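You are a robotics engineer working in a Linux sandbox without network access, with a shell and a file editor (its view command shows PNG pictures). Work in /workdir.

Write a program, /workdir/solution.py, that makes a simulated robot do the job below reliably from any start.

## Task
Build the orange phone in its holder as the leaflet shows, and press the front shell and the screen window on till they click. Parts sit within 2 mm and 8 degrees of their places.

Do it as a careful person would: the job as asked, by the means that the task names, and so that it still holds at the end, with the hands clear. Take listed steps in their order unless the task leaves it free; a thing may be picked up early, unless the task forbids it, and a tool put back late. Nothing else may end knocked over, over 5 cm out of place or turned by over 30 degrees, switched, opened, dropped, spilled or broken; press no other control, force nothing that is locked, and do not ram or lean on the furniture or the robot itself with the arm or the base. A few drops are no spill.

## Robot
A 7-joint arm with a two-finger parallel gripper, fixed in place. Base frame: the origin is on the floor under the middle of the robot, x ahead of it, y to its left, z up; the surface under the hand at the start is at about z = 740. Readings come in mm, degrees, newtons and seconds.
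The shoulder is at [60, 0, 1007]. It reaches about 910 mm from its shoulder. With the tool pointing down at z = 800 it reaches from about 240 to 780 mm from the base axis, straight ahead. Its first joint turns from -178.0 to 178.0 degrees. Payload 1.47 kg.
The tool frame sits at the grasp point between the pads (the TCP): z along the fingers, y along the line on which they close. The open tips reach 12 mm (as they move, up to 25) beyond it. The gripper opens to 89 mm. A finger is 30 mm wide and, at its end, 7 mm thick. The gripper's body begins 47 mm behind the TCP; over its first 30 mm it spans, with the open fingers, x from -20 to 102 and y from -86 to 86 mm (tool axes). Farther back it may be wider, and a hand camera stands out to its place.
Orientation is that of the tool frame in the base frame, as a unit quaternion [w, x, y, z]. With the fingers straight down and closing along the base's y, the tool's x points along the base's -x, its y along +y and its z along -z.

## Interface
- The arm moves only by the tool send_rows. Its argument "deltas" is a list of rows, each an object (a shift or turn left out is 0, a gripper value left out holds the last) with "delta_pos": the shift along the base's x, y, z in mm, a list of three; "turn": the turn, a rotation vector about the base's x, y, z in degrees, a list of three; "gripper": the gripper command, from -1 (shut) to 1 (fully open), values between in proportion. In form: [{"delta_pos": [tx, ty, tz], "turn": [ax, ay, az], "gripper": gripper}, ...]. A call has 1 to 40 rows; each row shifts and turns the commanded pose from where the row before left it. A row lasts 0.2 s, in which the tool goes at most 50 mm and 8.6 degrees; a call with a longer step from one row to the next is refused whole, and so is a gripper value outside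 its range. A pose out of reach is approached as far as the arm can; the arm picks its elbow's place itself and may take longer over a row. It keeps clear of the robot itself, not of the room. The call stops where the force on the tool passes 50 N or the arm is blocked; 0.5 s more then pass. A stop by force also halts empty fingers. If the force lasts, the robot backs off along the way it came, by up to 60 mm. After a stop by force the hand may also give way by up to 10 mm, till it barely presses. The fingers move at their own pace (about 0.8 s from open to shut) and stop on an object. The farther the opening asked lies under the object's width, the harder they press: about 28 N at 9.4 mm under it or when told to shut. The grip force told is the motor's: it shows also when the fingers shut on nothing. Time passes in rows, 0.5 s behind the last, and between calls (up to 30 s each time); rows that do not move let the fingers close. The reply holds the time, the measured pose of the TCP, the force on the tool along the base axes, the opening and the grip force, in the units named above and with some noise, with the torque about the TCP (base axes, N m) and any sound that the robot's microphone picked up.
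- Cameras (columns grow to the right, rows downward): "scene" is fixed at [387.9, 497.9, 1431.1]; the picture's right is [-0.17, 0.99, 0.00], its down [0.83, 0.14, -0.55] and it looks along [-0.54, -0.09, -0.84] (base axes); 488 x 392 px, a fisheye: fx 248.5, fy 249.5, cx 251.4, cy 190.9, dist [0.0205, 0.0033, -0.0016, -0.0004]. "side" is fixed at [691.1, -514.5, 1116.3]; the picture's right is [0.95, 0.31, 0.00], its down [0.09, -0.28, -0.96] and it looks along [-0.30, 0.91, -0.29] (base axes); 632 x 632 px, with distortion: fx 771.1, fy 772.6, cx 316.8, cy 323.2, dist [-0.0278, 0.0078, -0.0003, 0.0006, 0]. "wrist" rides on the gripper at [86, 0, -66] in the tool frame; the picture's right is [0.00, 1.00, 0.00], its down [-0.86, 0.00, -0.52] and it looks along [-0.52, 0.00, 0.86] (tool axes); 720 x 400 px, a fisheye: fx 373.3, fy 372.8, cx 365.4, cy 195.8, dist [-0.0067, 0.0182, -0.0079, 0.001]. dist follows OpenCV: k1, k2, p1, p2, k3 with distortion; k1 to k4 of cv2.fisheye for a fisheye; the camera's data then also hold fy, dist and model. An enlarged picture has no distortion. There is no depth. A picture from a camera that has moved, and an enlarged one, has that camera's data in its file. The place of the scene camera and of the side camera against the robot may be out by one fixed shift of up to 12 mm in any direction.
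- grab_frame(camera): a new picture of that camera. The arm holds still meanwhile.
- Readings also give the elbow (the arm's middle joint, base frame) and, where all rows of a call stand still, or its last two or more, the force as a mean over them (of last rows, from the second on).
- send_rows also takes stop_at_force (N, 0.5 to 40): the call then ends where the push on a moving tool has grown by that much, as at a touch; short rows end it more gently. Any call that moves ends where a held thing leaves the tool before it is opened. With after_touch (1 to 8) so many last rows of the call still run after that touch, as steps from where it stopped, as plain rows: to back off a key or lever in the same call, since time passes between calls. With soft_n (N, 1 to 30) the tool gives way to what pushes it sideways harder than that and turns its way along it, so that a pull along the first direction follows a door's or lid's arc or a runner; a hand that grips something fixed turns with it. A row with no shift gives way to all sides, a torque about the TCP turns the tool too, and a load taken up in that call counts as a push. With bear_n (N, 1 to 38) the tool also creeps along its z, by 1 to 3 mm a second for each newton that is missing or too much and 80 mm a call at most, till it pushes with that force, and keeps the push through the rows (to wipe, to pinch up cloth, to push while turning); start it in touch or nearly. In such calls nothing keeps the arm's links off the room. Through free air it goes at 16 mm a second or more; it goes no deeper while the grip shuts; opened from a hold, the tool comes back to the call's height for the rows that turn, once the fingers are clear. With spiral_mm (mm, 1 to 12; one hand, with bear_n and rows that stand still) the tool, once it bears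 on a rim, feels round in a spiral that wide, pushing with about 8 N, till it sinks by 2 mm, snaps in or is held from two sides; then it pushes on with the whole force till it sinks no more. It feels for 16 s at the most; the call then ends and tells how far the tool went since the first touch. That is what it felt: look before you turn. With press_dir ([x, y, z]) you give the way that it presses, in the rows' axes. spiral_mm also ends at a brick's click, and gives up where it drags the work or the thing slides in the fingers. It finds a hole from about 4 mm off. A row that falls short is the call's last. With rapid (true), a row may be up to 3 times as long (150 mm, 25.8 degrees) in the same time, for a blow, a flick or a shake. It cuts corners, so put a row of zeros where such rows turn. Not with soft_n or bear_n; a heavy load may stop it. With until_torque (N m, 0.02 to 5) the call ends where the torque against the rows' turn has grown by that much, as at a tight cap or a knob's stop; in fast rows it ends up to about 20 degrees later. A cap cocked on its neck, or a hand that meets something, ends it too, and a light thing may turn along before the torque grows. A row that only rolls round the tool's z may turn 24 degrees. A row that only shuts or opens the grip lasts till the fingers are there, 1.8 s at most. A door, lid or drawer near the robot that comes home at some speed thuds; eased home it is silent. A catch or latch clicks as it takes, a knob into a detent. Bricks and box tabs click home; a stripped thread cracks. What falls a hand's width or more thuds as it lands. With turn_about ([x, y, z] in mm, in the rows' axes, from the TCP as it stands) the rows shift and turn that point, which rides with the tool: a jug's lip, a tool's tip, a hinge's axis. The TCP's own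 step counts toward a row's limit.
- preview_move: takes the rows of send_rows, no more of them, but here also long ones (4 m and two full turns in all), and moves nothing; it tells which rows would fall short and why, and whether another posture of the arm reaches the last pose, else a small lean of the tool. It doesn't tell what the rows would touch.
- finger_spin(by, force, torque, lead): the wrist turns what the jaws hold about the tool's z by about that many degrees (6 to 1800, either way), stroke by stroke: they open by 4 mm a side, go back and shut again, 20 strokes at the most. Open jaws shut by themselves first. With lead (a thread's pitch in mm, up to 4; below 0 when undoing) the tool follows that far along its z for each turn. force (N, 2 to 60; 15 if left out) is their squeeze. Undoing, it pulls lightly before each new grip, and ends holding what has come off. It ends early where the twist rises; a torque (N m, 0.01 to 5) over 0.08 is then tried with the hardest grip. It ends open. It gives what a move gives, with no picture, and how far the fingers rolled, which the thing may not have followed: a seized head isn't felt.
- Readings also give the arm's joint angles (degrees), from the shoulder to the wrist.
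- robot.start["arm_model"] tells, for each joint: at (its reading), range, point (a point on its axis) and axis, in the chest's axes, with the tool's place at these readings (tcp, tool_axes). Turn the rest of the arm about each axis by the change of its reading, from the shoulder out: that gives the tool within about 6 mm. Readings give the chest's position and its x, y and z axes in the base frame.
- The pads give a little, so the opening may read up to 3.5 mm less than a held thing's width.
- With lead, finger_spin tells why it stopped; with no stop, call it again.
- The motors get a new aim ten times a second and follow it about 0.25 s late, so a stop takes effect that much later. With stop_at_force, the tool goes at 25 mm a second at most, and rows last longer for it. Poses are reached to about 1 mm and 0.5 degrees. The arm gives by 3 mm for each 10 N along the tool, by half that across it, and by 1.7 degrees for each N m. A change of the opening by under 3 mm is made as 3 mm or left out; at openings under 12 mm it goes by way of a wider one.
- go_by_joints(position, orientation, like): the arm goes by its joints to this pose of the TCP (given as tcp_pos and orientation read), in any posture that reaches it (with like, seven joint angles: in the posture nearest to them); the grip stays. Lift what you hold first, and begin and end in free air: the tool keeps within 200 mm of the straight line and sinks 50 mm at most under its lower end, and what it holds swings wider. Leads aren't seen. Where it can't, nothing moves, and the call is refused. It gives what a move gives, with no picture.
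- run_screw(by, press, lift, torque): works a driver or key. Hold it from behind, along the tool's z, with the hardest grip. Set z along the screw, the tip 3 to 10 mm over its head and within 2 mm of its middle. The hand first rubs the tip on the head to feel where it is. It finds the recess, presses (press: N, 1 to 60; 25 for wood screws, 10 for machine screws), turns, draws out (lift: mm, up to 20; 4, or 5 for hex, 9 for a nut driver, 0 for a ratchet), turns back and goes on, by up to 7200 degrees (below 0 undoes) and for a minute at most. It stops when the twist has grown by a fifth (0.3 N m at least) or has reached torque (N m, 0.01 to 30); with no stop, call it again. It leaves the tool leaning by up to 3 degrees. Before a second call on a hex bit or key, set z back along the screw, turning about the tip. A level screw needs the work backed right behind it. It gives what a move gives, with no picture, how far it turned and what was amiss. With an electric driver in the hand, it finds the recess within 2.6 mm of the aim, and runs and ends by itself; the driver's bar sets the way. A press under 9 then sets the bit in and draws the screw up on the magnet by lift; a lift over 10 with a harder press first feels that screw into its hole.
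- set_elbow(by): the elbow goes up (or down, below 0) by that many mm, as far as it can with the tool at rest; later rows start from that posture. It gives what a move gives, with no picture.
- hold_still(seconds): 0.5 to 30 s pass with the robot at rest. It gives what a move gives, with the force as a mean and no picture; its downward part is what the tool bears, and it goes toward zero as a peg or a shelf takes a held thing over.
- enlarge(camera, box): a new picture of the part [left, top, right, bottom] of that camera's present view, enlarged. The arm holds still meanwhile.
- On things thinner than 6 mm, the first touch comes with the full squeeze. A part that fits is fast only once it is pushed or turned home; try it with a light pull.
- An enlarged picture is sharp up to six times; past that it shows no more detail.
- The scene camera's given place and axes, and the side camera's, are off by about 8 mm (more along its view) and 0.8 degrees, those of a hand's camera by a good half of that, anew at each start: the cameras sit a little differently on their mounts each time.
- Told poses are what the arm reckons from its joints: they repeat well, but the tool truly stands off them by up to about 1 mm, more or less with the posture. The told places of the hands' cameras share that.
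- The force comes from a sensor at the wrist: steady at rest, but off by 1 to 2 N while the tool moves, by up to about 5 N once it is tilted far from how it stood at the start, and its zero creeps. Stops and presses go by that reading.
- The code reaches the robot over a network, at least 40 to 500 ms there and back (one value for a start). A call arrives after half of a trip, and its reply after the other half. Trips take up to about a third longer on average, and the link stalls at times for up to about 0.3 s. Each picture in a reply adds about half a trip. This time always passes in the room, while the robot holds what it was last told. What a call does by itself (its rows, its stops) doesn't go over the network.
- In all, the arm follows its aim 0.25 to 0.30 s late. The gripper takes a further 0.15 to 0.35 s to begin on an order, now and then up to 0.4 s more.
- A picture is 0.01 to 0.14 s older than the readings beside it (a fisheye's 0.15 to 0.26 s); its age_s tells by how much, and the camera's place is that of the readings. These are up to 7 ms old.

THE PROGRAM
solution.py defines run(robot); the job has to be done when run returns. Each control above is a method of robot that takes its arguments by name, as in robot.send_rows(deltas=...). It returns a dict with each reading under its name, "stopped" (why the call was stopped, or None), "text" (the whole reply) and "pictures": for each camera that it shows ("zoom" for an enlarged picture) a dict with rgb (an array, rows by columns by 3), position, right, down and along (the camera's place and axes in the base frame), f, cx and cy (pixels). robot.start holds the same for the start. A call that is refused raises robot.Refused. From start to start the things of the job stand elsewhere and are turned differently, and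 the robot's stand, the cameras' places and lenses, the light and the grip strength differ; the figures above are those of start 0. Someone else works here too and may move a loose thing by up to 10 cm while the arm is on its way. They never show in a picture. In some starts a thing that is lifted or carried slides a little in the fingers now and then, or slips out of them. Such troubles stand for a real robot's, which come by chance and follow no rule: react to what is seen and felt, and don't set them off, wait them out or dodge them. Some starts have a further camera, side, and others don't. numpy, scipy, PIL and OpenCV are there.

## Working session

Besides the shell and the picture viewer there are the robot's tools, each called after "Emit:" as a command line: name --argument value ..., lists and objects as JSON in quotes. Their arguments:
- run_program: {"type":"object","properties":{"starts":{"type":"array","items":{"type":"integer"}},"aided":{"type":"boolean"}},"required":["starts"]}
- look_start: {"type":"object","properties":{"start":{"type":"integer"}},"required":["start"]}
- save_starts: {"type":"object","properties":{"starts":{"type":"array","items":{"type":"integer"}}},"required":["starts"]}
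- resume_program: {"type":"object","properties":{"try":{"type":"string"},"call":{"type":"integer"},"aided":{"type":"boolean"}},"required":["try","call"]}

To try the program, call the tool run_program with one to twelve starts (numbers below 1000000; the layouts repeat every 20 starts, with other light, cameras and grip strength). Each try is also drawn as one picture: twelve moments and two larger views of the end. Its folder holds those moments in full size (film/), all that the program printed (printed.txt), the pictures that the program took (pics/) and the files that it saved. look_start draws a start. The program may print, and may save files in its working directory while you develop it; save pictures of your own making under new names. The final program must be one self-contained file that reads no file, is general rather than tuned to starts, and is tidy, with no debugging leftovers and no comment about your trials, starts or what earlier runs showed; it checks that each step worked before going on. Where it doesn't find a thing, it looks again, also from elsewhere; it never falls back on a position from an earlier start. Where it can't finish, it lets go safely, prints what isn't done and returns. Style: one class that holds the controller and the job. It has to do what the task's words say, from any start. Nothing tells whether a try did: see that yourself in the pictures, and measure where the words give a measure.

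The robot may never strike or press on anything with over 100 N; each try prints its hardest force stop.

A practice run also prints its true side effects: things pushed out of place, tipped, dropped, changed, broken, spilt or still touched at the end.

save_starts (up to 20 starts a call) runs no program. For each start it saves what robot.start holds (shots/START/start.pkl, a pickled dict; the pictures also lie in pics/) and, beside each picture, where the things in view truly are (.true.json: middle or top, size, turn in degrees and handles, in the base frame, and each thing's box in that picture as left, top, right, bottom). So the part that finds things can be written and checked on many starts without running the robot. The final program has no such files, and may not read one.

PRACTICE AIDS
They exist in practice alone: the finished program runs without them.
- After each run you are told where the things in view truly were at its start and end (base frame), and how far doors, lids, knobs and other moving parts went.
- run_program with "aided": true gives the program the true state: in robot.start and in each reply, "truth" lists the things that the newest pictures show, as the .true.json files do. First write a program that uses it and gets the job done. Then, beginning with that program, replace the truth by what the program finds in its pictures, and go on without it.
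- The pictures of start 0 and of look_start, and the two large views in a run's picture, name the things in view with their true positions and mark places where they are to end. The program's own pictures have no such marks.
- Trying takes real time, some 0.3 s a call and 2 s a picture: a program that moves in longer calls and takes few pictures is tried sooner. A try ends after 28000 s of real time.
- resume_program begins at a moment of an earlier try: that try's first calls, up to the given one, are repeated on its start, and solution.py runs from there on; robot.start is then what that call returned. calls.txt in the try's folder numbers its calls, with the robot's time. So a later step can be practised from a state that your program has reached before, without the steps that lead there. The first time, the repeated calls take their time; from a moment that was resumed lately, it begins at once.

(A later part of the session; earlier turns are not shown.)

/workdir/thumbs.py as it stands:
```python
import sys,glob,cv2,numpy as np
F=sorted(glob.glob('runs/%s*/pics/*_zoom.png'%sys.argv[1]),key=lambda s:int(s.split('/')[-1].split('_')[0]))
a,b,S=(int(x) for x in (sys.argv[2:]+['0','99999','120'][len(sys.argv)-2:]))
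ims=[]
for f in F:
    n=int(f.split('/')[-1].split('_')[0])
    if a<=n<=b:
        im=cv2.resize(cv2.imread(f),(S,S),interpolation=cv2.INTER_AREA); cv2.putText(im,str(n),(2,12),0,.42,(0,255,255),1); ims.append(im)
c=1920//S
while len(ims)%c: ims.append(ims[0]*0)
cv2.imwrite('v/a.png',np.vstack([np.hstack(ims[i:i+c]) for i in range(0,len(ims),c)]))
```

Emit:
run_program --starts '[1340,1350,1353,1342,1344,1346]' --aided true

```text
start 1340: the program ran to its end; ended at 2299 s after 1532 calls; force stops 2, the hardest at 50 N; side effects: none; picture: runs/054_start1340/film.png
truly, at the start (base frame, mm): rear housing middle [343.0, 436.0, 752.0], turned -47.0 degrees; phone cell middle [580.0, 249.0, 756.0], turned -44.0 degrees; ringer middle [626.0, 210.0, 756.0], turned -44.0 degrees; vibrator motor middle [491.0, 152.0, 756.0], turned -44.0 degrees; rear camera middle [534.0, 110.0, 756.0], turned -44.0 degrees; torch diode middle [456.0, 117.0, 756.0], turned -44.0 degrees; torch diode middle [499.0, 75.0, 756.0], turned -44.0 degrees; earphone connector middle [574.0, 66.0, 756.0], turned -44.0 degrees; aerial strip middle [547.0, 176.0, 756.0], turned -44.0 degrees; charging connector middle [540.0, 31.0, 756.0], turned -44.0 degrees; mouthpiece capsule middle [421.0, 81.0, 756.0], turned -44.0 degrees; main board middle [648.0, 138.0, 754.0], turned -44.0 degrees; phone screen middle [251.0, 350.0, 755.0], turned -47.0 degrees; earpiece middle [464.0, 39.0, 755.0], turned -44.0 degrees; call key strip middle [261.0, 232.0, 757.0], turned -47.0 degrees; number pad middle [195.0, 297.0, 757.0], turned -47.0 degrees
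truly, at the end (base frame, mm): rear housing middle [462.0, 264.0, 756.0], turned -45.0 degrees; phone cell middle [580.0, 249.0, 756.0], turned -44.0 degrees; ringer middle [626.0, 210.0, 756.0], turned -44.0 degrees; vibrator motor middle [491.0, 152.0, 756.0], turned -44.0 degrees; rear camera middle [534.0, 110.0, 756.0], turned -44.0 degrees; torch diode middle [498.0, 296.0, 755.0], turned -48.0 degrees; torch diode middle [499.0, 75.0, 756.0], turned -44.0 degrees; earphone connector middle [574.0, 66.0, 756.0], turned -44.0 degrees; aerial strip middle [547.0, 176.0, 756.0], turned -44.0 degrees; charging connector middle [540.0, 31.0, 756.0], turned -44.0 degrees; mouthpiece capsule middle [421.0, 81.0, 756.0], turned -44.0 degrees; main board middle [648.0, 138.0, 754.0], turned -44.0 degrees; phone screen middle [251.0, 350.0, 755.0], turned -47.0 degrees; earpiece middle [464.0, 39.0, 755.0], turned -44.0 degrees; call key strip middle [261.0, 232.0, 757.0], turned -47.0 degrees; number pad middle [195.0, 297.0, 757.0], turned -47.0 degrees
{'floor': 43, 'soft': 51, 'base': 88, 'level': 55, 'steep': 47, 'wide': 60} [(('base', [0.7, -0.4, 0.6]), 6.8, np.float64(1.0), np.float64(1.1)), (None, 6.8, np.float64(1.0), np.float64(0.3)), (('steep', [1.7, -0.5, 0.7]), 9.6, np.float64(0.74), np.float64(0.7))]

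start 1350: the program crashed; ended at 222 s after 69 calls; force stops 0; side effects: none; picture: runs/054_start1350/film.png
truly, at the start (base frame, mm): rear housing middle [524.0, 483.0, 752.0], turned -47.0 degrees; phone cell middle [782.0, 282.0, 756.0], turned -45.0 degrees; ringer middle [827.0, 243.0, 756.0], turned -45.0 degrees; vibrator motor middle [691.0, 187.0, 756.0], turned -45.0 degrees; rear camera middle [734.0, 144.0, 756.0], turned -45.0 degrees; torch diode middle [656.0, 151.0, 756.0], turned -45.0 degrees; torch diode middle [698.0, 109.0, 756.0], turned -45.0 degrees; earphone connector middle [773.0, 99.0, 756.0], turned -45.0 degrees; aerial strip middle [748.0, 209.0, 756.0], turned -45.0 degrees; charging connector middle [739.0, 65.0, 756.0], turned -45.0 degrees; mouthpiece capsule middle [620.0, 116.0, 756.0], turned -45.0 degrees; main board middle [848.0, 171.0, 754.0], turned -45.0 degrees; phone screen middle [431.0, 397.0, 755.0], turned -47.0 degrees; earpiece middle [663.0, 74.0, 755.0], turned -45.0 degrees; call key strip middle [439.0, 279.0, 757.0], turned -47.0 degrees; number pad middle [375.0, 345.0, 757.0], turned -47.0 degrees
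truly, at the end (base frame, mm): rear housing middle [524.0, 483.0, 752.0], turned -47.0 degrees; phone cell middle [782.0, 282.0, 756.0], turned -45.0 degrees; ringer middle [827.0, 243.0, 756.0], turned -45.0 degrees; vibrator motor middle [691.0, 187.0, 756.0], turned -45.0 degrees; rear camera middle [734.0, 144.0, 756.0], turned -45.0 degrees; torch diode middle [656.0, 151.0, 756.0], turned -45.0 degrees; torch diode middle [698.0, 109.0, 756.0], turned -45.0 degrees; earphone connector middle [773.0, 99.0, 756.0], turned -45.0 degrees; aerial strip middle [748.0, 209.0, 756.0], turned -45.0 degrees; charging connector middle [739.0, 65.0, 756.0], turned -45.0 degrees; mouthpiece capsule middle [620.0, 116.0, 756.0], turned -45.0 degrees; main board middle [848.0, 171.0, 754.0], turned -45.0 degrees; phone screen middle [431.0, 397.0, 755.0], turned -47.0 degrees; earpiece middle [663.0, 74.0, 755.0], turned -45.0 degrees; call key strip middle [439.0, 279.0, 757.0], turned -47.0 degrees; number pad middle [375.0, 345.0, 757.0], turned -47.0 degrees
{} []
Traceback (most recent call last):
  File "solution.py", line 1686, in run
    try: b.build()
         ~~~~~~~^^
  File "solution.py", line 1640, in build
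    self.finish()
    ~~~~~~~~~~~^^
  File "solution.py", line 1668, in experiment
    if fails>4 or not b.assemble(name): break
                      ~~~~~~~~~~^^^^^^
  File "solution.py", line 1623, in assemble
    self.note_way(self.loose.get(name, self.holder), self.seat(name))
                                                     ~~~~~~~~~^^^^^^
  File "solution.py", line 1055, in seat
    return self.place(base) @ pose(place)
           ~~~~~~~~~~^^^^^^
  File "solution.py", line 1051, in place
    return self.holder if name == 'holder' else self.seat(name) @ self.fitted[name]
                                                                  ~~~~~~~~~~~^^^^^^
KeyError: 'housing'

start 1353: the program ran to its end; ended at 2093 s after 1356 calls; force stops 0; side effects: none; picture: runs/054_start1353/film.png
truly, at the start (base frame, mm): rear housing middle [444.0, 416.0, 752.0], turned -43.0 degrees; phone cell middle [700.0, 212.0, 756.0], turned -45.0 degrees; ringer middle [745.0, 172.0, 756.0], turned -45.0 degrees; vibrator motor middle [609.0, 116.0, 756.0], turned -45.0 degrees; rear camera middle [652.0, 73.0, 756.0], turned -45.0 degrees; torch diode middle [574.0, 80.0, 756.0], turned -45.0 degrees; torch diode middle [616.0, 38.0, 756.0], turned -45.0 degrees; earphone connector middle [691.0, 28.0, 756.0], turned -45.0 degrees; aerial strip middle [666.0, 138.0, 756.0], turned -45.0 degrees; charging connector middle [657.0, -6.0, 756.0], turned -45.0 degrees; mouthpiece capsule middle [539.0, 45.0, 756.0], turned -45.0 degrees; main board middle [766.0, 100.0, 754.0], turned -45.0 degrees; phone screen middle [359.0, 324.0, 755.0], turned -43.0 degrees; earpiece middle [581.0, 3.0, 755.0], turned -45.0 degrees; call key strip middle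 [376.0, 207.0, 757.0], turned -43.0 degrees; number pad middle [306.0, 267.0, 757.0], turned -43.0 degrees
truly, at the end (base frame, mm): rear housing middle [568.0, 229.0, 756.0], turned -45.0 degrees; phone cell middle [700.0, 212.0, 756.0], turned -45.0 degrees; ringer middle [745.0, 172.0, 756.0], turned -45.0 degrees; vibrator motor middle [609.0, 116.0, 756.0], turned -45.0 degrees; rear camera middle [652.0, 73.0, 756.0], turned -45.0 degrees; torch diode middle [604.0, 260.0, 756.0], turned -33.0 degrees; torch diode middle [616.0, 38.0, 756.0], turned -45.0 degrees; earphone connector middle [691.0, 28.0, 756.0], turned -45.0 degrees; aerial strip middle [666.0, 138.0, 756.0], turned -45.0 degrees; charging connector middle [657.0, -6.0, 756.0], turned -45.0 degrees; mouthpiece capsule middle [539.0, 45.0, 756.0], turned -45.0 degrees; main board middle [766.0, 100.0, 754.0], turned -45.0 degrees; phone screen middle [359.0, 324.0, 755.0], turned -43.0 degrees; earpiece middle [581.0, 3.0, 755.0], turned -45.0 degrees; call key strip middle [376.0, 207.0, 757.0], turned -43.0 degrees; number pad middle [306.0, 267.0, 757.0], turned -43.0 degrees
{'wide': 53, 'floor': 57, 'base': 79, 'steep': 42, 'soft': 38, 'level': 40} [(('steep', [1.7, -0.5, 1.9]), 9.5, np.float64(1.0), np.float64(0.8))]

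start 1342: the program ran to its end; ended at 2204 s after 988 calls; force stops 1, the hardest at 50 N; side effects: none; picture: runs/054_start1342/film.png
truly, at the start (base frame, mm): rear housing middle [361.0, 400.0, 752.0], turned -30.0 degrees; phone cell middle [623.0, 213.0, 756.0], turned -42.0 degrees; ringer middle [670.0, 176.0, 756.0], turned -42.0 degrees; vibrator motor middle [537.0, 113.0, 756.0], turned -42.0 degrees; rear camera middle [581.0, 73.0, 756.0], turned -42.0 degrees; torch diode middle [503.0, 76.0, 756.0], turned -42.0 degrees; torch diode middle [547.0, 36.0, 756.0], turned -42.0 degrees; earphone connector middle [622.0, 29.0, 756.0], turned -42.0 degrees; aerial strip middle [592.0, 138.0, 756.0], turned -42.0 degrees; charging connector middle [590.0, -6.0, 756.0], turned -42.0 degrees; mouthpiece capsule middle [469.0, 39.0, 756.0], turned -42.0 degrees; main board middle [694.0, 105.0, 754.0], turned -42.0 degrees; phone screen middle [296.0, 307.0, 755.0], turned -41.0 degrees; earpiece middle [513.0, -1.0, 755.0], turned -42.0 degrees; call key strip middle [317.0, 190.0, 757.0], turned -41.0 degrees; number pad middle [245.0, 248.0, 757.0], turned -41.0 degrees
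truly, at the end (base frame, mm): rear housing middle [498.0, 229.0, 756.0], turned -45.0 degrees; phone cell middle [623.0, 213.0, 756.0], turned -42.0 degrees; ringer middle [670.0, 176.0, 756.0], turned -42.0 degrees; vibrator motor middle [537.0, 113.0, 756.0], turned -42.0 degrees; rear camera middle [581.0, 73.0, 756.0], turned -42.0 degrees; torch diode middle [503.0, 76.0, 756.0], turned -42.0 degrees; torch diode middle [532.0, 261.0, 755.0], turned 45.0 degrees; earphone connector middle [622.0, 29.0, 756.0], turned -42.0 degrees; aerial strip middle [592.0, 138.0, 756.0], turned -42.0 degrees; charging connector middle [590.0, -6.0, 756.0], turned -42.0 degrees; mouthpiece capsule middle [469.0, 39.0, 756.0], turned -42.0 degrees; main board middle [694.0, 105.0, 754.0], turned -42.0 degrees; phone screen middle [296.0, 307.0, 755.0], turned -41.0 degrees; earpiece middle [513.0, -1.0, 755.0], turned -42.0 degrees; call key strip middle [317.0, 190.0, 757.0], turned -41.0 degrees; number pad middle [245.0, 248.0, 757.0], turned -41.0 degrees
{'base': 35, 'steep': 14, 'wide': 18, 'floor': 15, 'level': 19, 'soft': 13} [(('steep', [-0.8, 1.2, 6.0]), 9.7, np.float64(0.97), np.float64(0.5)), (('base', [0.7, 0.9, 3.8]), 9.7, np.float64(1.0), np.float64(0.7)), (('soft', [0.3, 1.0, 3.3]), 9.7, np.float64(1.0), np.float64(0.7)), (('wide', [0.4, 2.0, 7.9]), 6.1, np.float64(0.18), np.float64(1.4)), (('base', [-0.4, 0.8, 3.3]), 12.8, np.float64(0.31), np.float64(1.4))]

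start 1344: the program ran to its end; ended at 2161 s after 1123 calls; force stops 1, the hardest at 50 N; side effects: none; picture: runs/054_start1344/film.png
truly, at the start (base frame, mm): rear housing middle [514.0, 128.0, 752.0], turned -92.0 degrees; phone cell middle [538.0, -200.0, 756.0], turned -85.0 degrees; ringer middle [548.0, -259.0, 756.0], turned -85.0 degrees; vibrator motor middle [407.0, -216.0, 756.0], turned -85.0 degrees; rear camera middle [413.0, -275.0, 756.0], turned -85.0 degrees; torch diode middle [357.0, -220.0, 756.0], turned -85.0 degrees; torch diode middle [363.0, -280.0, 756.0], turned -85.0 degrees; earphone connector middle [414.0, -335.0, 756.0], turned -85.0 degrees; aerial strip middle [465.0, -235.0, 756.0], turned -85.0 degrees; charging connector middle [366.0, -340.0, 756.0], turned -85.0 degrees; mouthpiece capsule middle [308.0, -224.0, 756.0], turned -85.0 degrees; main board middle [518.0, -328.0, 754.0], turned -85.0 degrees; phone screen middle [388.0, 132.0, 755.0], turned -92.0 degrees; earpiece middle [313.0, -284.0, 755.0], turned -85.0 degrees; call key strip middle [311.0, 43.0, 757.0], turned -92.0 degrees; number pad middle [311.0, 135.0, 757.0], turned -92.0 degrees
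truly, at the end (base frame, mm): rear housing middle [464.0, -89.0, 756.0], turned -90.0 degrees; phone cell middle [538.0, -200.0, 756.0], turned -85.0 degrees; ringer middle [548.0, -259.0, 756.0], turned -85.0 degrees; vibrator motor middle [407.0, -216.0, 756.0], turned -85.0 degrees; rear camera middle [413.0, -275.0, 756.0], turned -85.0 degrees; torch diode middle [357.0, -220.0, 756.0], turned -85.0 degrees; torch diode middle [482.0, 134.0, 749.0], turned -23.0 degrees; earphone connector middle [414.0, -335.0, 756.0], turned -85.0 degrees; aerial strip middle [465.0, -235.0, 756.0], turned -85.0 degrees; charging connector middle [366.0, -340.0, 756.0], turned -85.0 degrees; mouthpiece capsule middle [308.0, -224.0, 756.0], turned -85.0 degrees; main board middle [518.0, -328.0, 754.0], turned -85.0 degrees; phone screen middle [388.0, 132.0, 755.0], turned -92.0 degrees; earpiece middle [313.0, -284.0, 755.0], turned -85.0 degrees; call key strip middle [311.0, 43.0, 757.0], turned -92.0 degrees; number pad middle [311.0, 135.0, 757.0], turned -92.0 degrees
{'level': 27, 'soft': 19, 'wide': 17, 'floor': 22, 'base': 48, 'steep': 26} [(('wide', [-2.4, 0.9, 9.5]), 9.5, np.float64(1.0), np.float64(1.7)), (('base', [0.1, 0.6, 1.7]), 9.5, np.float64(1.0), np.float64(0.9)), (('floor', [1.0, 0.0, 3.3]), 6.1, np.float64(0.0), np.float64(1.0)), (('floor', [-3.6, 1.8, 16.3]), 9.9, np.float64(0.74), np.float64(0.5)), (('wide', [0.0, 0.7, 5.2]), 9.5, np.float64(1.0), np.float64(0.8)), (('floor', [-0.7, 0.3, 3.8]), 9.5, np.float64(0.08), np.float64(1.7)), (('wide', [-0.9, 1.0, 3.8]), 0.0, np.float64(0.03), np.float64(0.2))]

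start 1346: the program ran to its end; ended at 2601 s after 1452 calls; force stops 3, the hardest at 50 N; side effects: none; picture: runs/054_start1346/film.png
truly, at the start (base frame, mm): rear housing middle [513.0, 36.0, 752.0], turned -88.0 degrees; phone cell middle [547.0, -281.0, 756.0], turned -91.0 degrees; ringer middle [551.0, -341.0, 756.0], turned -91.0 degrees; vibrator motor middle [415.0, -283.0, 756.0], turned -91.0 degrees; rear camera middle [415.0, -343.0, 756.0], turned -91.0 degrees; torch diode middle [365.0, -283.0, 756.0], turned -91.0 degrees; torch diode middle [365.0, -343.0, 756.0], turned -91.0 degrees; earphone connector middle [410.0, -403.0, 756.0], turned -91.0 degrees; aerial strip middle [471.0, -308.0, 756.0], turned -91.0 degrees; charging connector middle [362.0, -403.0, 756.0], turned -91.0 degrees; mouthpiece capsule middle [315.0, -282.0, 756.0], turned -91.0 degrees; main board middle [514.0, -406.0, 754.0], turned -91.0 degrees; phone screen middle [387.0, 31.0, 755.0], turned -88.0 degrees; earpiece middle [315.0, -342.0, 755.0], turned -91.0 degrees; call key strip middle [317.0, -64.0, 757.0], turned -88.0 degrees; number pad middle [310.0, 28.0, 757.0], turned -88.0 degrees
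truly, at the end (base frame, mm): rear housing middle [464.0, -190.0, 756.0], turned -90.0 degrees; phone cell middle [547.0, -281.0, 756.0], turned -91.0 degrees; ringer middle [551.0, -341.0, 756.0], turned -91.0 degrees; vibrator motor middle [415.0, -283.0, 756.0], turned -91.0 degrees; rear camera middle [415.0, -343.0, 756.0], turned -91.0 degrees; torch diode middle [365.0, -283.0, 756.0], turned -91.0 degrees; torch diode middle [477.0, 33.0, 749.0], turned -87.0 degrees; earphone connector middle [410.0, -403.0, 756.0], turned -91.0 degrees; aerial strip middle [471.0, -308.0, 756.0], turned -91.0 degrees; charging connector middle [362.0, -403.0, 756.0], turned -91.0 degrees; mouthpiece capsule middle [315.0, -282.0, 756.0], turned -91.0 degrees; main board middle [514.0, -406.0, 754.0], turned -91.0 degrees; phone screen middle [387.0, 31.0, 755.0], turned -88.0 degrees; earpiece middle [315.0, -342.0, 755.0], turned -91.0 degrees; call key strip middle [317.0, -64.0, 757.0], turned -88.0 degrees; number pad middle [310.0, 28.0, 757.0], turned -88.0 degrees
{'floor': 20, 'base': 40, 'soft': 23, 'level': 17, 'steep': 27, 'wide': 22} [(('base', [0.0, -0.2, -1.0]), 7.1, np.float64(0.99), np.float64(0.9)), (('soft', [-1.5, 0.6, 0.8]), 7.1, np.float64(0.99), np.float64(0.7)), (('base', [-0.3, -1.1, -0.1]), 8.1, np.float64(0.91), np.float64(0.9)), (('steep', [0.1, 0.8, 0.4]), 6.4, np.float64(1.0), np.float64(3.6)), (('base', [0.5, 0.3, -0.2]), 0.0, np.float64(0.97), np.float64(2.0)), (None, 0.0, np.float64(0.96), np.float64(0.7)), (('steep', [0.7, -0.7, 1.1]), 0.0, np.float64(1.0), np.float64(3.3)), (('base', [0.3, 0.3, -0.1]), 0.0, np.float64(0.99), np.float64(2.2)), (('floor', [0.4, 0.2, -0.1]), 6.4, np.float64(1.0), np.float64(0.5)), (('soft', [0.4, 0.1, -0.2]),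 6.9, np.float64(0.91), np.float64(0.6)), (('steep', [0.4, 0.2, -0.1]), 0.0, np.float64(1.0), np.float64(4.0)), (('floor', [0.4, 0.2, 0.0]), 8.1, np.float64(1.0), np.float64(1.5)), (None, 0.0, np.float64(1.0), np.float64(2.8)), (('steep', [0.5, 0.2, 0.3]), 0.0, np.float64(0.92), np.float64(2.7)), (('wide', [0.6, -1.1, 0.1]), 0.0, np.float64(0.99), np.float64(2.5)), (('steep', [0.4, 0.2, -0.2]), 0.0, np.float64(0.94), np.float64(2.5)), (('wide', [-1.6, -0.1, -0.3]), 7.6, np.float64(1.0), np.float64(1.6)), (('steep', [0.7, -0.4, 0.1]), 0.0, np.float64(1.0), np.float64(2.6)), (None, 0.0, np.float64(0.95), np.float64(1.4)), (None, 0.0, np.float64(0.84), np.float64(3.8)), (('base', [0.0, 0.5, -0.3]), 0.0, np.float64(0.96), np.float64(0.9)), (('steep', [-0.4, 0.3, 0.1]), 8.1, np.float64(0.82), np.float64(1.0)), (('steep', [-0.1, 0.5, 0.5]), 9.7, np.float64(0.78), np.float64(1.0)), (('base', [0.2, 0.5, 0.1]), 6.4, np.float64(0.95), np.float64(0.2)), (('soft', [-1.5, 0.1, -0.3]), 8.1, np.float64(0.9), np.float64(0.7)), (('base', [-0.2, 0.5, 0.1]), 9.7, np.float64(0.68), np.float64(0.9)), (('steep', [0.6, -0.2, 0.0]), 6.4, np.float64(0.9), np.float64(0.3)), (('steep', [0.1, 0.2, -0.6]), 7.1, np.float64(1.0), np.float64(1.9)), (None, 6.0, np.float64(0.99), np.float64(2.0)), (None, 0.0, np.float64(1.0), np.float64(3.5)), (None, 0.0, np.float64(0.99), np.float64(1.7)), (('base', [0.1, 0.6, -1.0]), 5.5, np.float64(0.96), np.float64(1.0)), (('soft', [0.6, 0.8, -0.5]), 0.0, np.float64(0.99), np.float64(3.8)), (None, 0.0, np.float64(0.94), np.float64(2.6)), (('soft', [0.8, 0.8, -0.4]), 0.0, np.float64(0.94), np.float64(2.9)), (('steep', [0.7, 1.2, 0.0]), 0.0, np.float64(0.96), np.float64(1.7)), (('wide', [1.0, 0.7, -0.5]), 6.9, np.float64(0.19), np.float64(1.3))]
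```

```bash
cd /workdir; cp src/final_045.py solution.py; cat runs/054_start1350/log.txt; tail -32 runs/054_start1350/calls.txt | tr '\n' ';'; echo; sed -n 36,70p runs/045_start1350/calls.txt | tr '\n' ';'; grep -v "send_rows$\|enlarge$\|go_by_joints$" runs/054_*/calls.txt | head; python thumbs.py 054_start1350 0 999 310
```

```text
The housing did not reach its seat; looking for it.
38 126.4 s send_rows;39 126.8 s enlarge;40 128.5 s send_rows;41 131.8 s send_rows;42 132.2 s enlarge;43 134.4 s send_rows;44 135.8 s send_rows;45 138.1 s send_rows;46 139.9 s send_rows;47 143.3 s send_rows;48 143.7 s enlarge;49 154.4 s send_rows;50 154.9 s enlarge;51 158.6 s send_rows;52 159.0 s enlarge;53 166.8 s send_rows;54 170.0 s send_rows;55 177.4 s send_rows;56 179.8 s send_rows;57 181.6 s send_rows;58 185.0 s send_rows;59 187.4 s send_rows;60 196.4 s send_rows;61 199.5 s send_rows;62 201.7 s send_rows;63 203.7 s send_rows;64 205.5 s send_rows;65 206.7 s send_rows;66 210.5 s send_rows;67 211.0 s enlarge;68 221.6 s send_rows;69 222.0 s enlarge;
36 122.5 s send_rows;37 122.9 s enlarge;38 127.0 s send_rows;39 127.4 s enlarge;40 129.1 s send_rows;41 132.3 s send_rows;42 132.8 s enlarge;43 135.0 s send_rows;44 136.4 s send_rows;45 141.4 s send_rows;46 143.9 s send_rows;47 145.5 s send_rows;48 148.3 s send_rows;49 148.7 s enlarge;50 155.1 s send_rows;51 155.5 s enlarge;52 156.3 s enlarge;53 158.3 s send_rows;54 160.4 s send_rows;55 163.4 s send_rows;56 168.5 s send_rows;57 170.1 s send_rows;58 171.9 s send_rows;59 173.1 s send_rows;60 177.1 s send_rows;61 177.6 s enlarge;62 180.1 s send_rows;63 181.8 s send_rows;64 185.7 s send_rows;65 187.8 s send_rows;66 191.4 s send_rows;67 191.8 s enlarge;68 195.9 s send_rows;69 196.3 s enlarge;70 199.9 s send_rows;runs/054_start1340/calls.txt:4 11.5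 s grab_frame
runs/054_start1340/calls.txt:7 20.6 s grab_frame
```

View /workdir/v/a.png

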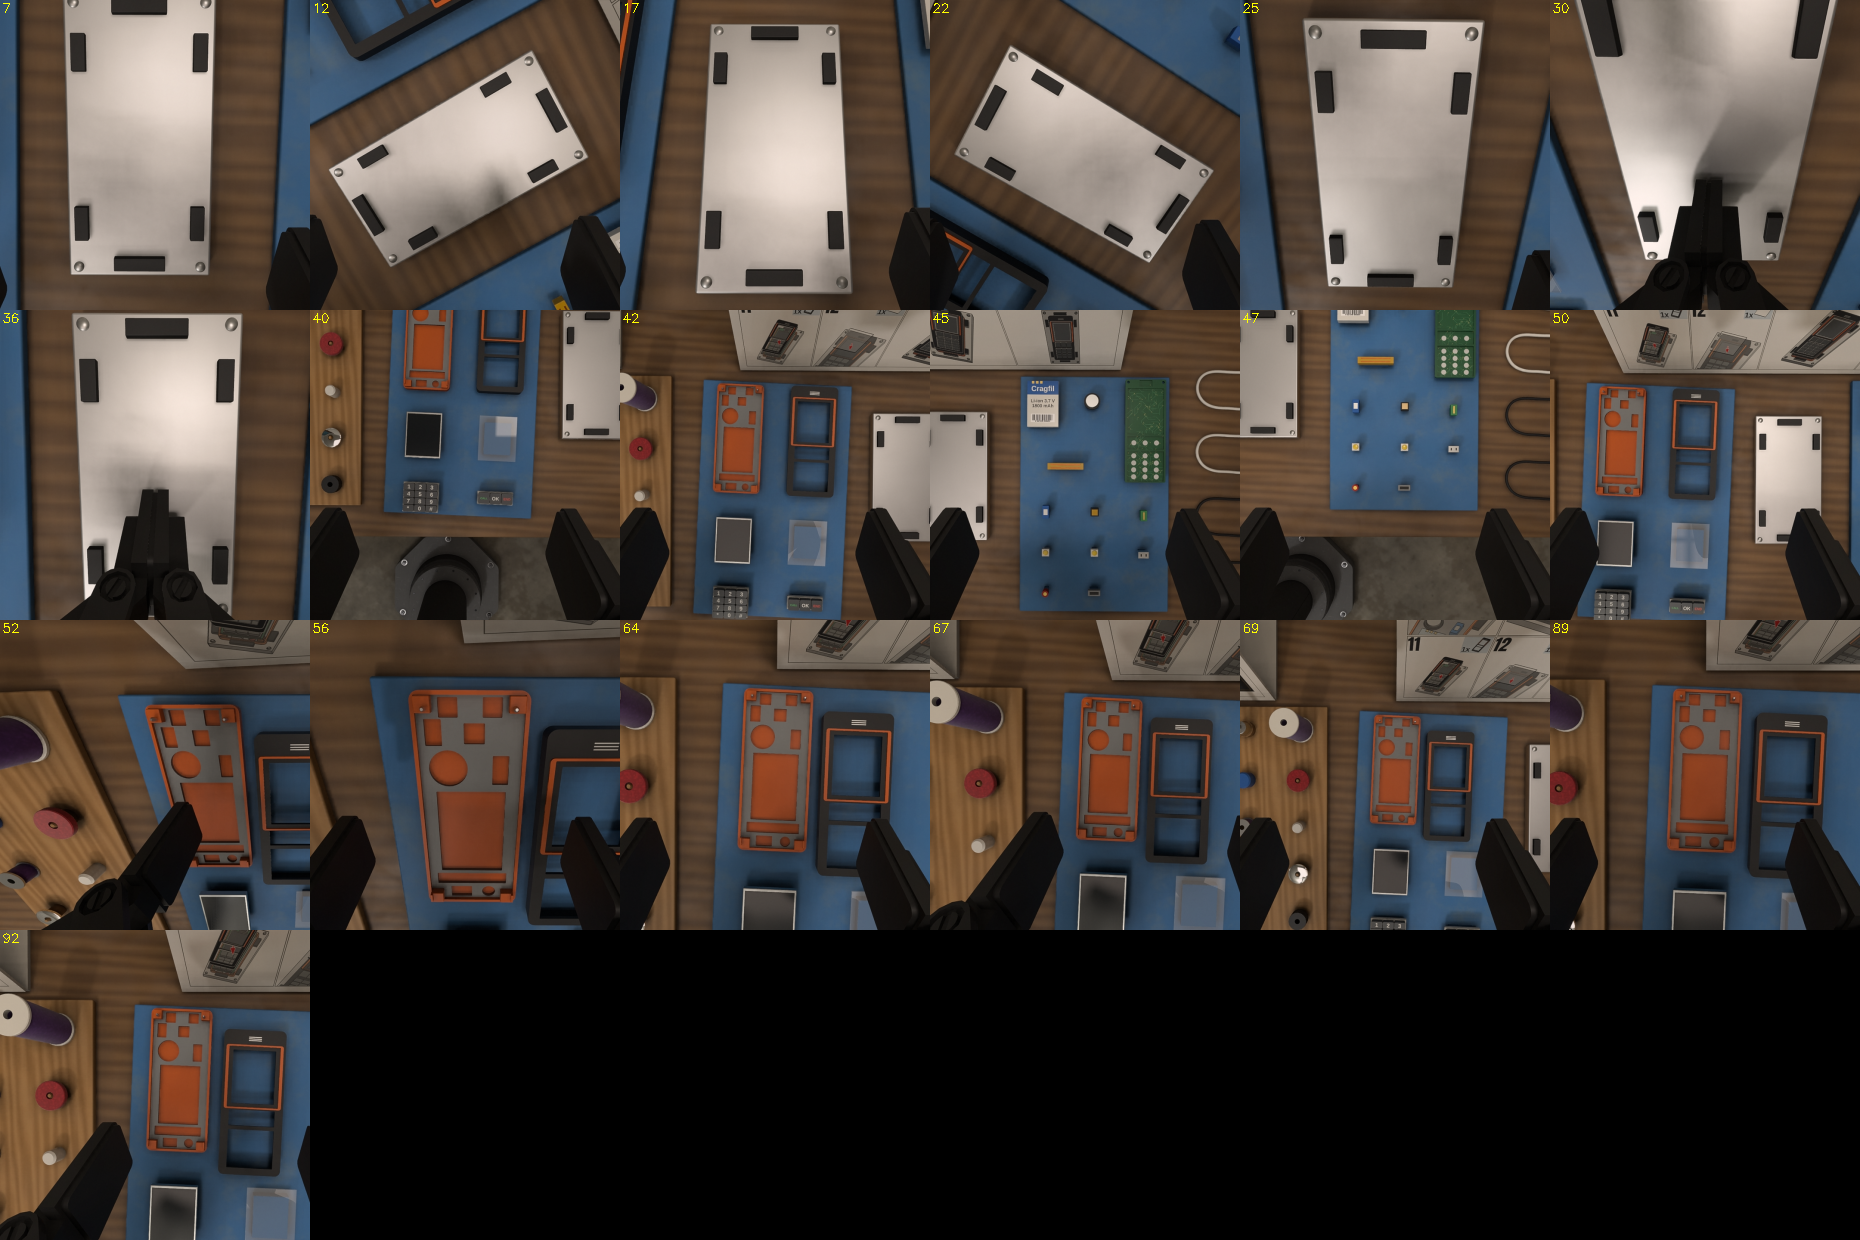

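```bash
cd /workdir; cat > /tmp/mv.py <<'E'
import glob,re,collections,numpy as np,pickle
P=collections.defaultdict(list)
num=r'\[([-\d. ]+)\]'
for f in sorted(glob.glob('runs/0[234]*/log.txt')):
    if f<'runs/024': continue
    s=open(f).read(); st=int(f.split('start')[1].split('/')[0])
    seen=set()
    for blk in s.split('ASSEMBLE ')[1:]:
        name=blk.split('\n')[0]
        if name in seen: continue
        seen.add(name)
        m=re.search(r'   inspect (None|'+num+num+')',blk)
        if not m: continue
        moved=m.group(1)=='None'
        if moved:
            m=re.search(r"RESCUE (\(.*?\)) "+num+num,blk)
            if not m: print('lost',f,name); continue
        p=np.array(m.group(2).split(),float); r=np.array(m.group(3).split(),float)
        P[st%20,name].append((f[5:-8],p[0],p[1],r[2],moved))
med={k:np.median([v[1:4] for v in V],0) for k,V in P.items()}
for k,V in sorted(P.items()):
    for v in V:
        d=np.array(v[1:4])-med[k]
        if np.hypot(*d[:2])>3 or v[4]: print(k,v[0],np.round(v[1:4]),'d',np.round(d),v[4],len(V),'housing',np.round(med.get((k[0],'housing'),0)),'shell',np.round(med.get((k[0],'shell'),0)))
print(sum(len(V) for k,V in P.items() if k[1]=='shell'),sum(len(V) for k,V in P.items() if k[1]=='housing'))
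E
python /tmp/mv.py
```

```text
lost runs/025_start84/log.txt mouthpiece
lost runs/025_start84/log.txt charging connector
lost runs/025_start89/log.txt camera
lost runs/025_start96/log.txt left diode
lost runs/025_start96/log.txt right diode
lost runs/025_start96/log.txt charging connector
lost runs/025_start98/log.txt camera
(0, 'left diode') 025_start80 [ 100. -108.    1.] d [-30.   1.   0.] False 6 housing [-206.   37.   -2.] shell [-114.   34.   -2.]
(0, 'left diode') 027_start1020 [ 159. -109.    1.] d [30.  0. -0.] False 6 housing [-206.   37.   -2.] shell [-114.   34.   -2.]
(0, 'left diode') 029_start1060 [ 161. -107.    1.] d [31.  2.  0.] False 6 housing [-206.   37.   -2.] shell [-114.   34.   -2.]
(0, 'left diode') 033_start1140 [ 100. -111.    0.] d [-30.  -2.  -0.] False 6 housing [-206.   37.   -2.] shell [-114.   34.   -2.]
(0, 'left diode') 036_start1200 [ 100. -110.    1.] d [-30.  -1.  -0.] False 6 housing [-206.   37.   -2.] shell [-114.   34.   -2.]
(0, 'left diode') 044_start1320 [ 160. -109.    1.] d [30. -0.  0.] False 6 housing [-206.   37.   -2.] shell [-114.   34.   -2.]
(0, 'right diode') 029_start1060 [ 101. -109.    1.] d [-59.   1.  -0.] False 5 housing [-206.   37.   -2.] shell [-114.   34.   -2.]
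(0, 'right diode') 044_start1320 [ 100. -110.    1.] d [-60.   0.   0.] False 5 housing [-206.   37.   -2.] shell [-114.   34.   -2.]
(1, 'call keys') 029_start1061 [-116. -155.    2.] d [ 0. -1.  1.] True 3 housing [-213.   44.    1.] shell [-120.   46.    1.]
(1, 'left diode') 033_start1141 [ 113. -100.   -2.] d [-59.   2.   0.] False 3 housing [-213.   44.    1.] shell [-120.   46.    1.]
(1, 'right diode') 033_start1141 [ 173. -102.   -2.] d [60. -1.  0.] False 4 housing [-213.   44.    1.] shell [-120.   46.    1.]
(2, 'left diode') 025_start82 [ 172. -101.    3.] d [30.  2.  0.] False 4 housing [-218.   23.   15.] shell [-115.   44.    4.]
(2, 'left diode') 027_start1022 [ 112. -104.    3.] d [-30.  -1.  -0.] False 4 housing [-218.   23.   15.] shell [-115.   44.    4.]
(2, 'left diode') 029_start1062 [ 112. -105.    3.] d [-30.  -1.   0.] False 4 housing [-218.   23.   15.] shell [-115.   44.    4.]
(2, 'left diode') 033_start1142 [ 172. -103.    3.] d [30.  1.  0.] False 4 housing [-218.   23.   15.] shell [-115.   44.    4.]
(2, 'right diode') 029_start1062 [ 171. -102.    2.] d [59.  2.  0.] False 3 housing [-218.   23.   15.] shell [-115.   44.    4.]
(3, 'left diode') 033_start1143 [155. -94.  -2.] d [29. -1.  0.] False 2 housing [-215.   43.    0.] shell [-123.   45.    0.]
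(3, 'left diode') 036_start1203 [ 96. -93.  -2.] d [-29.   1.  -0.] False 2 housing [-215.   43.    0.] shell [-123.   45.    0.]
(3, 'right diode') 033_start1143 [ 95. -93.  -2.] d [-60.   1.  -0.] False 3 housing [-215.   43.    0.] shell [-123.   45.    0.]
(4, 'aerial') 029_start1064 [146.   1.   5.] d [1. 0. 0.] True 7 housing [-218.   50.   -2.] shell [-126.   47.   -2.]
(4, 'aerial') 044_start1324 [144.   4.   1.] d [-1.  3. -4.] False 7 housing [-218.   50.   -2.] shell [-126.   47.   -2.]
(4, 'earphone connector') 029_start1064 [247. -51.   5.] d [2. 0. 0.] True 6 housing [-218.   50.   -2.] shell [-126.   47.   -2.]
(4, 'earpiece') 029_start1064 [ 197. -151.    5.] d [3. 1. 0.] True 5 housing [-218.   50.   -2.] shell [-126.   47.   -2.]
(4, 'left diode') 025_start84 [ 129. -107.    5.] d [-31.  -3.  -0.] False 6 housing [-218.   50.   -2.] shell [-126.   47.   -2.]
(4, 'left diode') 029_start1064 [ 130. -107.    5.] d [-30.  -2.  -0.] False 6 housing [-218.   50.   -2.] shell [-126.   47.   -2.]
(4, 'left diode') 031_start1104 [ 130. -107.    5.] d [-29.  -2.  -0.] False 6 housing [-218.   50.   -2.] shell [-126.   47.   -2.]
(4, 'left diode') 033_start1144 [ 191. -101.    5.] d [32.  4.  0.] False 6 housing [-218.   50.   -2.] shell [-126.   47.   -2.]
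(4, 'left diode') 034_start1164 [ 189. -102.    5.] d [29.  3.  0.] False 6 housing [-218.   50.   -2.] shell [-126.   47.   -2.]
(4, 'left diode') 036_start1204 [ 190. -103.    5.] d [30.  2.  0.] False 6 housing [-218.   50.   -2.] shell [-126.   47.   -2.]
(4, 'right diode') 025_start84 [ 189. -103.    5.] d [57.  3.  0.] False 5 housing [-218.   50.   -2.] shell [-126.   47.   -2.]
(4, 'right diode') 029_start1064 [ 189. -100.    5.] d [58.  6.  0.] False 5 housing [-218.   50.   -2.] shell [-126.   47.   -2.]
(5, 'left diode') 025_start85 [ 116. -112.   -1.] d [-30.   0.  -0.] False 4 housing [-211.   52.   -2.] shell [-119.   48.   -2.]
(5, 'left diode') 027_start1025 [ 176. -112.   -1.] d [30.  0.  0.] False 4 housing [-211.   52.   -2.] shell [-119.   48.   -2.]
(5, 'left diode') 033_start1145 [ 117. -111.   -0.] d [-30.   1.   0.] False 4 housing [-211.   52.   -2.] shell [-119.   48.   -2.]
(5, 'left diode') 034_start1165 [ 177. -112.   -1.] d [30. -0. -0.] False 4 housing [-211.   52.   -2.] shell [-119.   48.   -2.]
(5, 'right diode') 034_start1165 [ 116. -111.   -1.] d [-60.   0.   0.] False 3 housing [-211.   52.   -2.] shell [-119.   48.   -2.]
(6, 'left diode') 036_start1206 [ 93. -99.  -1.] d [-60.   0.  -0.] False 6 housing [-226.   49.    2.] shell [-133.   53.    2.]
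(6, 'right diode') 036_start1206 [ 153. -100.   -1.] d [60. -1. -0.] False 5 housing [-226.   49.    2.] shell [-133.   53.    2.]
(7, 'left diode') 025_start87 [ 169. -109.   -3.] d [30. -1. -0.] False 4 housing [-203.   33.    1.] shell [-111.   34.    1.]
(7, 'left diode') 029_start1067 [ 110. -105.   -2.] d [-30.   2.   0.] False 4 housing [-203.   33.    1.] shell [-111.   34.    1.]
(7, 'left diode') 033_start1147 [ 110. -106.   -2.] d [-30.   1.  -0.] False 4 housing [-203.   33.    1.] shell [-111.   34.    1.]
(7, 'left diode') 036_start1207 [ 169. -109.   -2.] d [30. -1.  0.] False 4 housing [-203.   33.    1.] shell [-111.   34.    1.]
(7, 'right diode') 025_start87 [ 110. -106.   -2.] d [-60.   1.   0.] False 5 housing [-203.   33.    1.] shell [-111.   34.    1.]
(7, 'right diode') 036_start1207 [ 109. -106.   -2.] d [-60.   1.   0.] False 5 housing [-203.   33.    1.] shell [-111.   34.    1.]
(7, 'window') 036_start1207 [-101.  -94.   -1.] d [ 8. -2. -2.] False 6 housing [-203.   33.    1.] shell [-111.   34.    1.]
(9, 'earpiece') 036_start1209 [ 178. -160.    4.] d [19. -1.  3.] True 4 housing [-209.   50.   -2.] shell [-117.   48.   -2.]
(9, 'left diode') 025_start89 [  99. -109.    1.] d [-59.   0.  -0.] False 5 housing [-209.   50.   -2.] shell [-117.   48.   -2.]
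(9, 'left diode') 026_start1009 [  97. -110.    1.] d [-61.  -1.   0.] False 5 housing [-209.   50.   -2.] shell [-117.   48.   -2.]
(9, 'right diode') 029_start1069 [  98. -110.    1.] d [-60.  -0.  -0.] False 8 housing [-209.   50.   -2.] shell [-117.   48.   -2.]
(9, 'right diode') 033_start1149 [  98. -111.    1.] d [-60.  -1.   0.] False 8 housing [-209.   50.   -2.] shell [-117.   48.   -2.]
(9, 'right diode') 036_start1209 [  99. -109.    1.] d [-59.   0.   0.] False 8 housing [-209.   50.   -2.] shell [-117.   48.   -2.]
(11, 'left diode') 033_start1151 [174. -94.   3.] d [59.  3.  0.] False 3 housing [-208.   46.   -1.] shell [-116.   45.   -1.]
(11, 'right diode') 033_start1151 [114. -96.   3.] d [-60.  -2.  -0.] False 4 housing [-208.   46.   -1.] shell [-116.   45.   -1.]
(12, 'right diode') 030_start1072 [ 182. -105.   -2.] d [60. -1.  0.] False 3 housing [-206.   55.   -1.] shell [-114.   53.   -1.]
(13, 'aerial') 044_start1333 [135.  -1.   1.] d [ 2. -5.  1.] False 3 housing [-221.   44.    2.] shell [-129.   47.    2.]
(13, 'camera') 044_start1333 [171. -56.   1.] d [ 2. -5.  1.] False 5 housing [-221.   44.    2.] shell [-129.   47.    2.]
(13, 'left diode') 034_start1153 [ 168. -102.   -0.] d [56.  0. -0.] False 3 housing [-221.   44.    2.] shell [-129.   47.    2.]
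(13, 'left diode') 044_start1333 [ 112. -107.    1.] d [ 0. -5.  1.] False 3 housing [-221.   44.    2.] shell [-129.   47.    2.]
(13, 'right diode') 025_start93 [ 170. -102.   -0.] d [30. -0. -0.] False 2 housing [-221.   44.    2.] shell [-129.   47.    2.]
(13, 'right diode') 034_start1153 [ 109. -102.    0.] d [-30.   0.   0.] False 2 housing [-221.   44.    2.] shell [-129.   47.    2.]
(17, 'board') 030_start1077 [245.  45.  -1.] d [-1. -6.  1.] False 3 housing [-211.   56.   -0.] shell [-119.   56.   -0.]
(17, 'ringer') 030_start1077 [180.  83.  -0.] d [-1. -3. -0.] False 2 housing [-211.   56.   -0.] shell [-119.   56.   -0.]
(17, 'ringer') 034_start1157 [182.  89.   0.] d [1. 3. 0.] False 2 housing [-211.   56.   -0.] shell [-119.   56.   -0.]
(18, 'left diode') 025_start98 [108. -96.   1.] d [-30.  -1.  -0.] False 2 housing [-211.   36.    1.] shell [-119.   37.    1.]
(18, 'left diode') 034_start1158 [168. -95.   1.] d [30.  1.  0.] False 2 housing [-211.   36.    1.] shell [-119.   37.    1.]
(18, 'right diode') 025_start98 [168. -95.   1.] d [60.  1.  0.] False 3 housing [-211.   36.    1.] shell [-119.   37.    1.]
(19, 'left diode') 044_start1339 [ 182. -108.   -0.] d [60. -1. -0.] False 3 housing [-227.   51.    1.] shell [-135.   53.    1.]
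(19, 'window') 030_start1079 [-130.  -70.    0.] d [ 1.  3. -1.] False 4 housing [-227.   51.    1.] shell [-135.   53.    1.]
79 149
```

```bash
cd /workdir; python thumbs.py 045_start1350 38 66 235; cp v/a.png v/b1.png; python thumbs.py 045_start1341 38 125 160; cp v/a.png v/b2.png;  python - <<'E'
import cv2,numpy as np
I=[cv2.imread('/workdir/v/b%d.png'%i) for i in (1,2)]
cv2.imwrite('/workdir/v/c.png',np.vstack([np.pad(i,((0,0),(0,1920-i.shape[1]),(0,0))) for i in I]))
E
```

```text
(no output)
```

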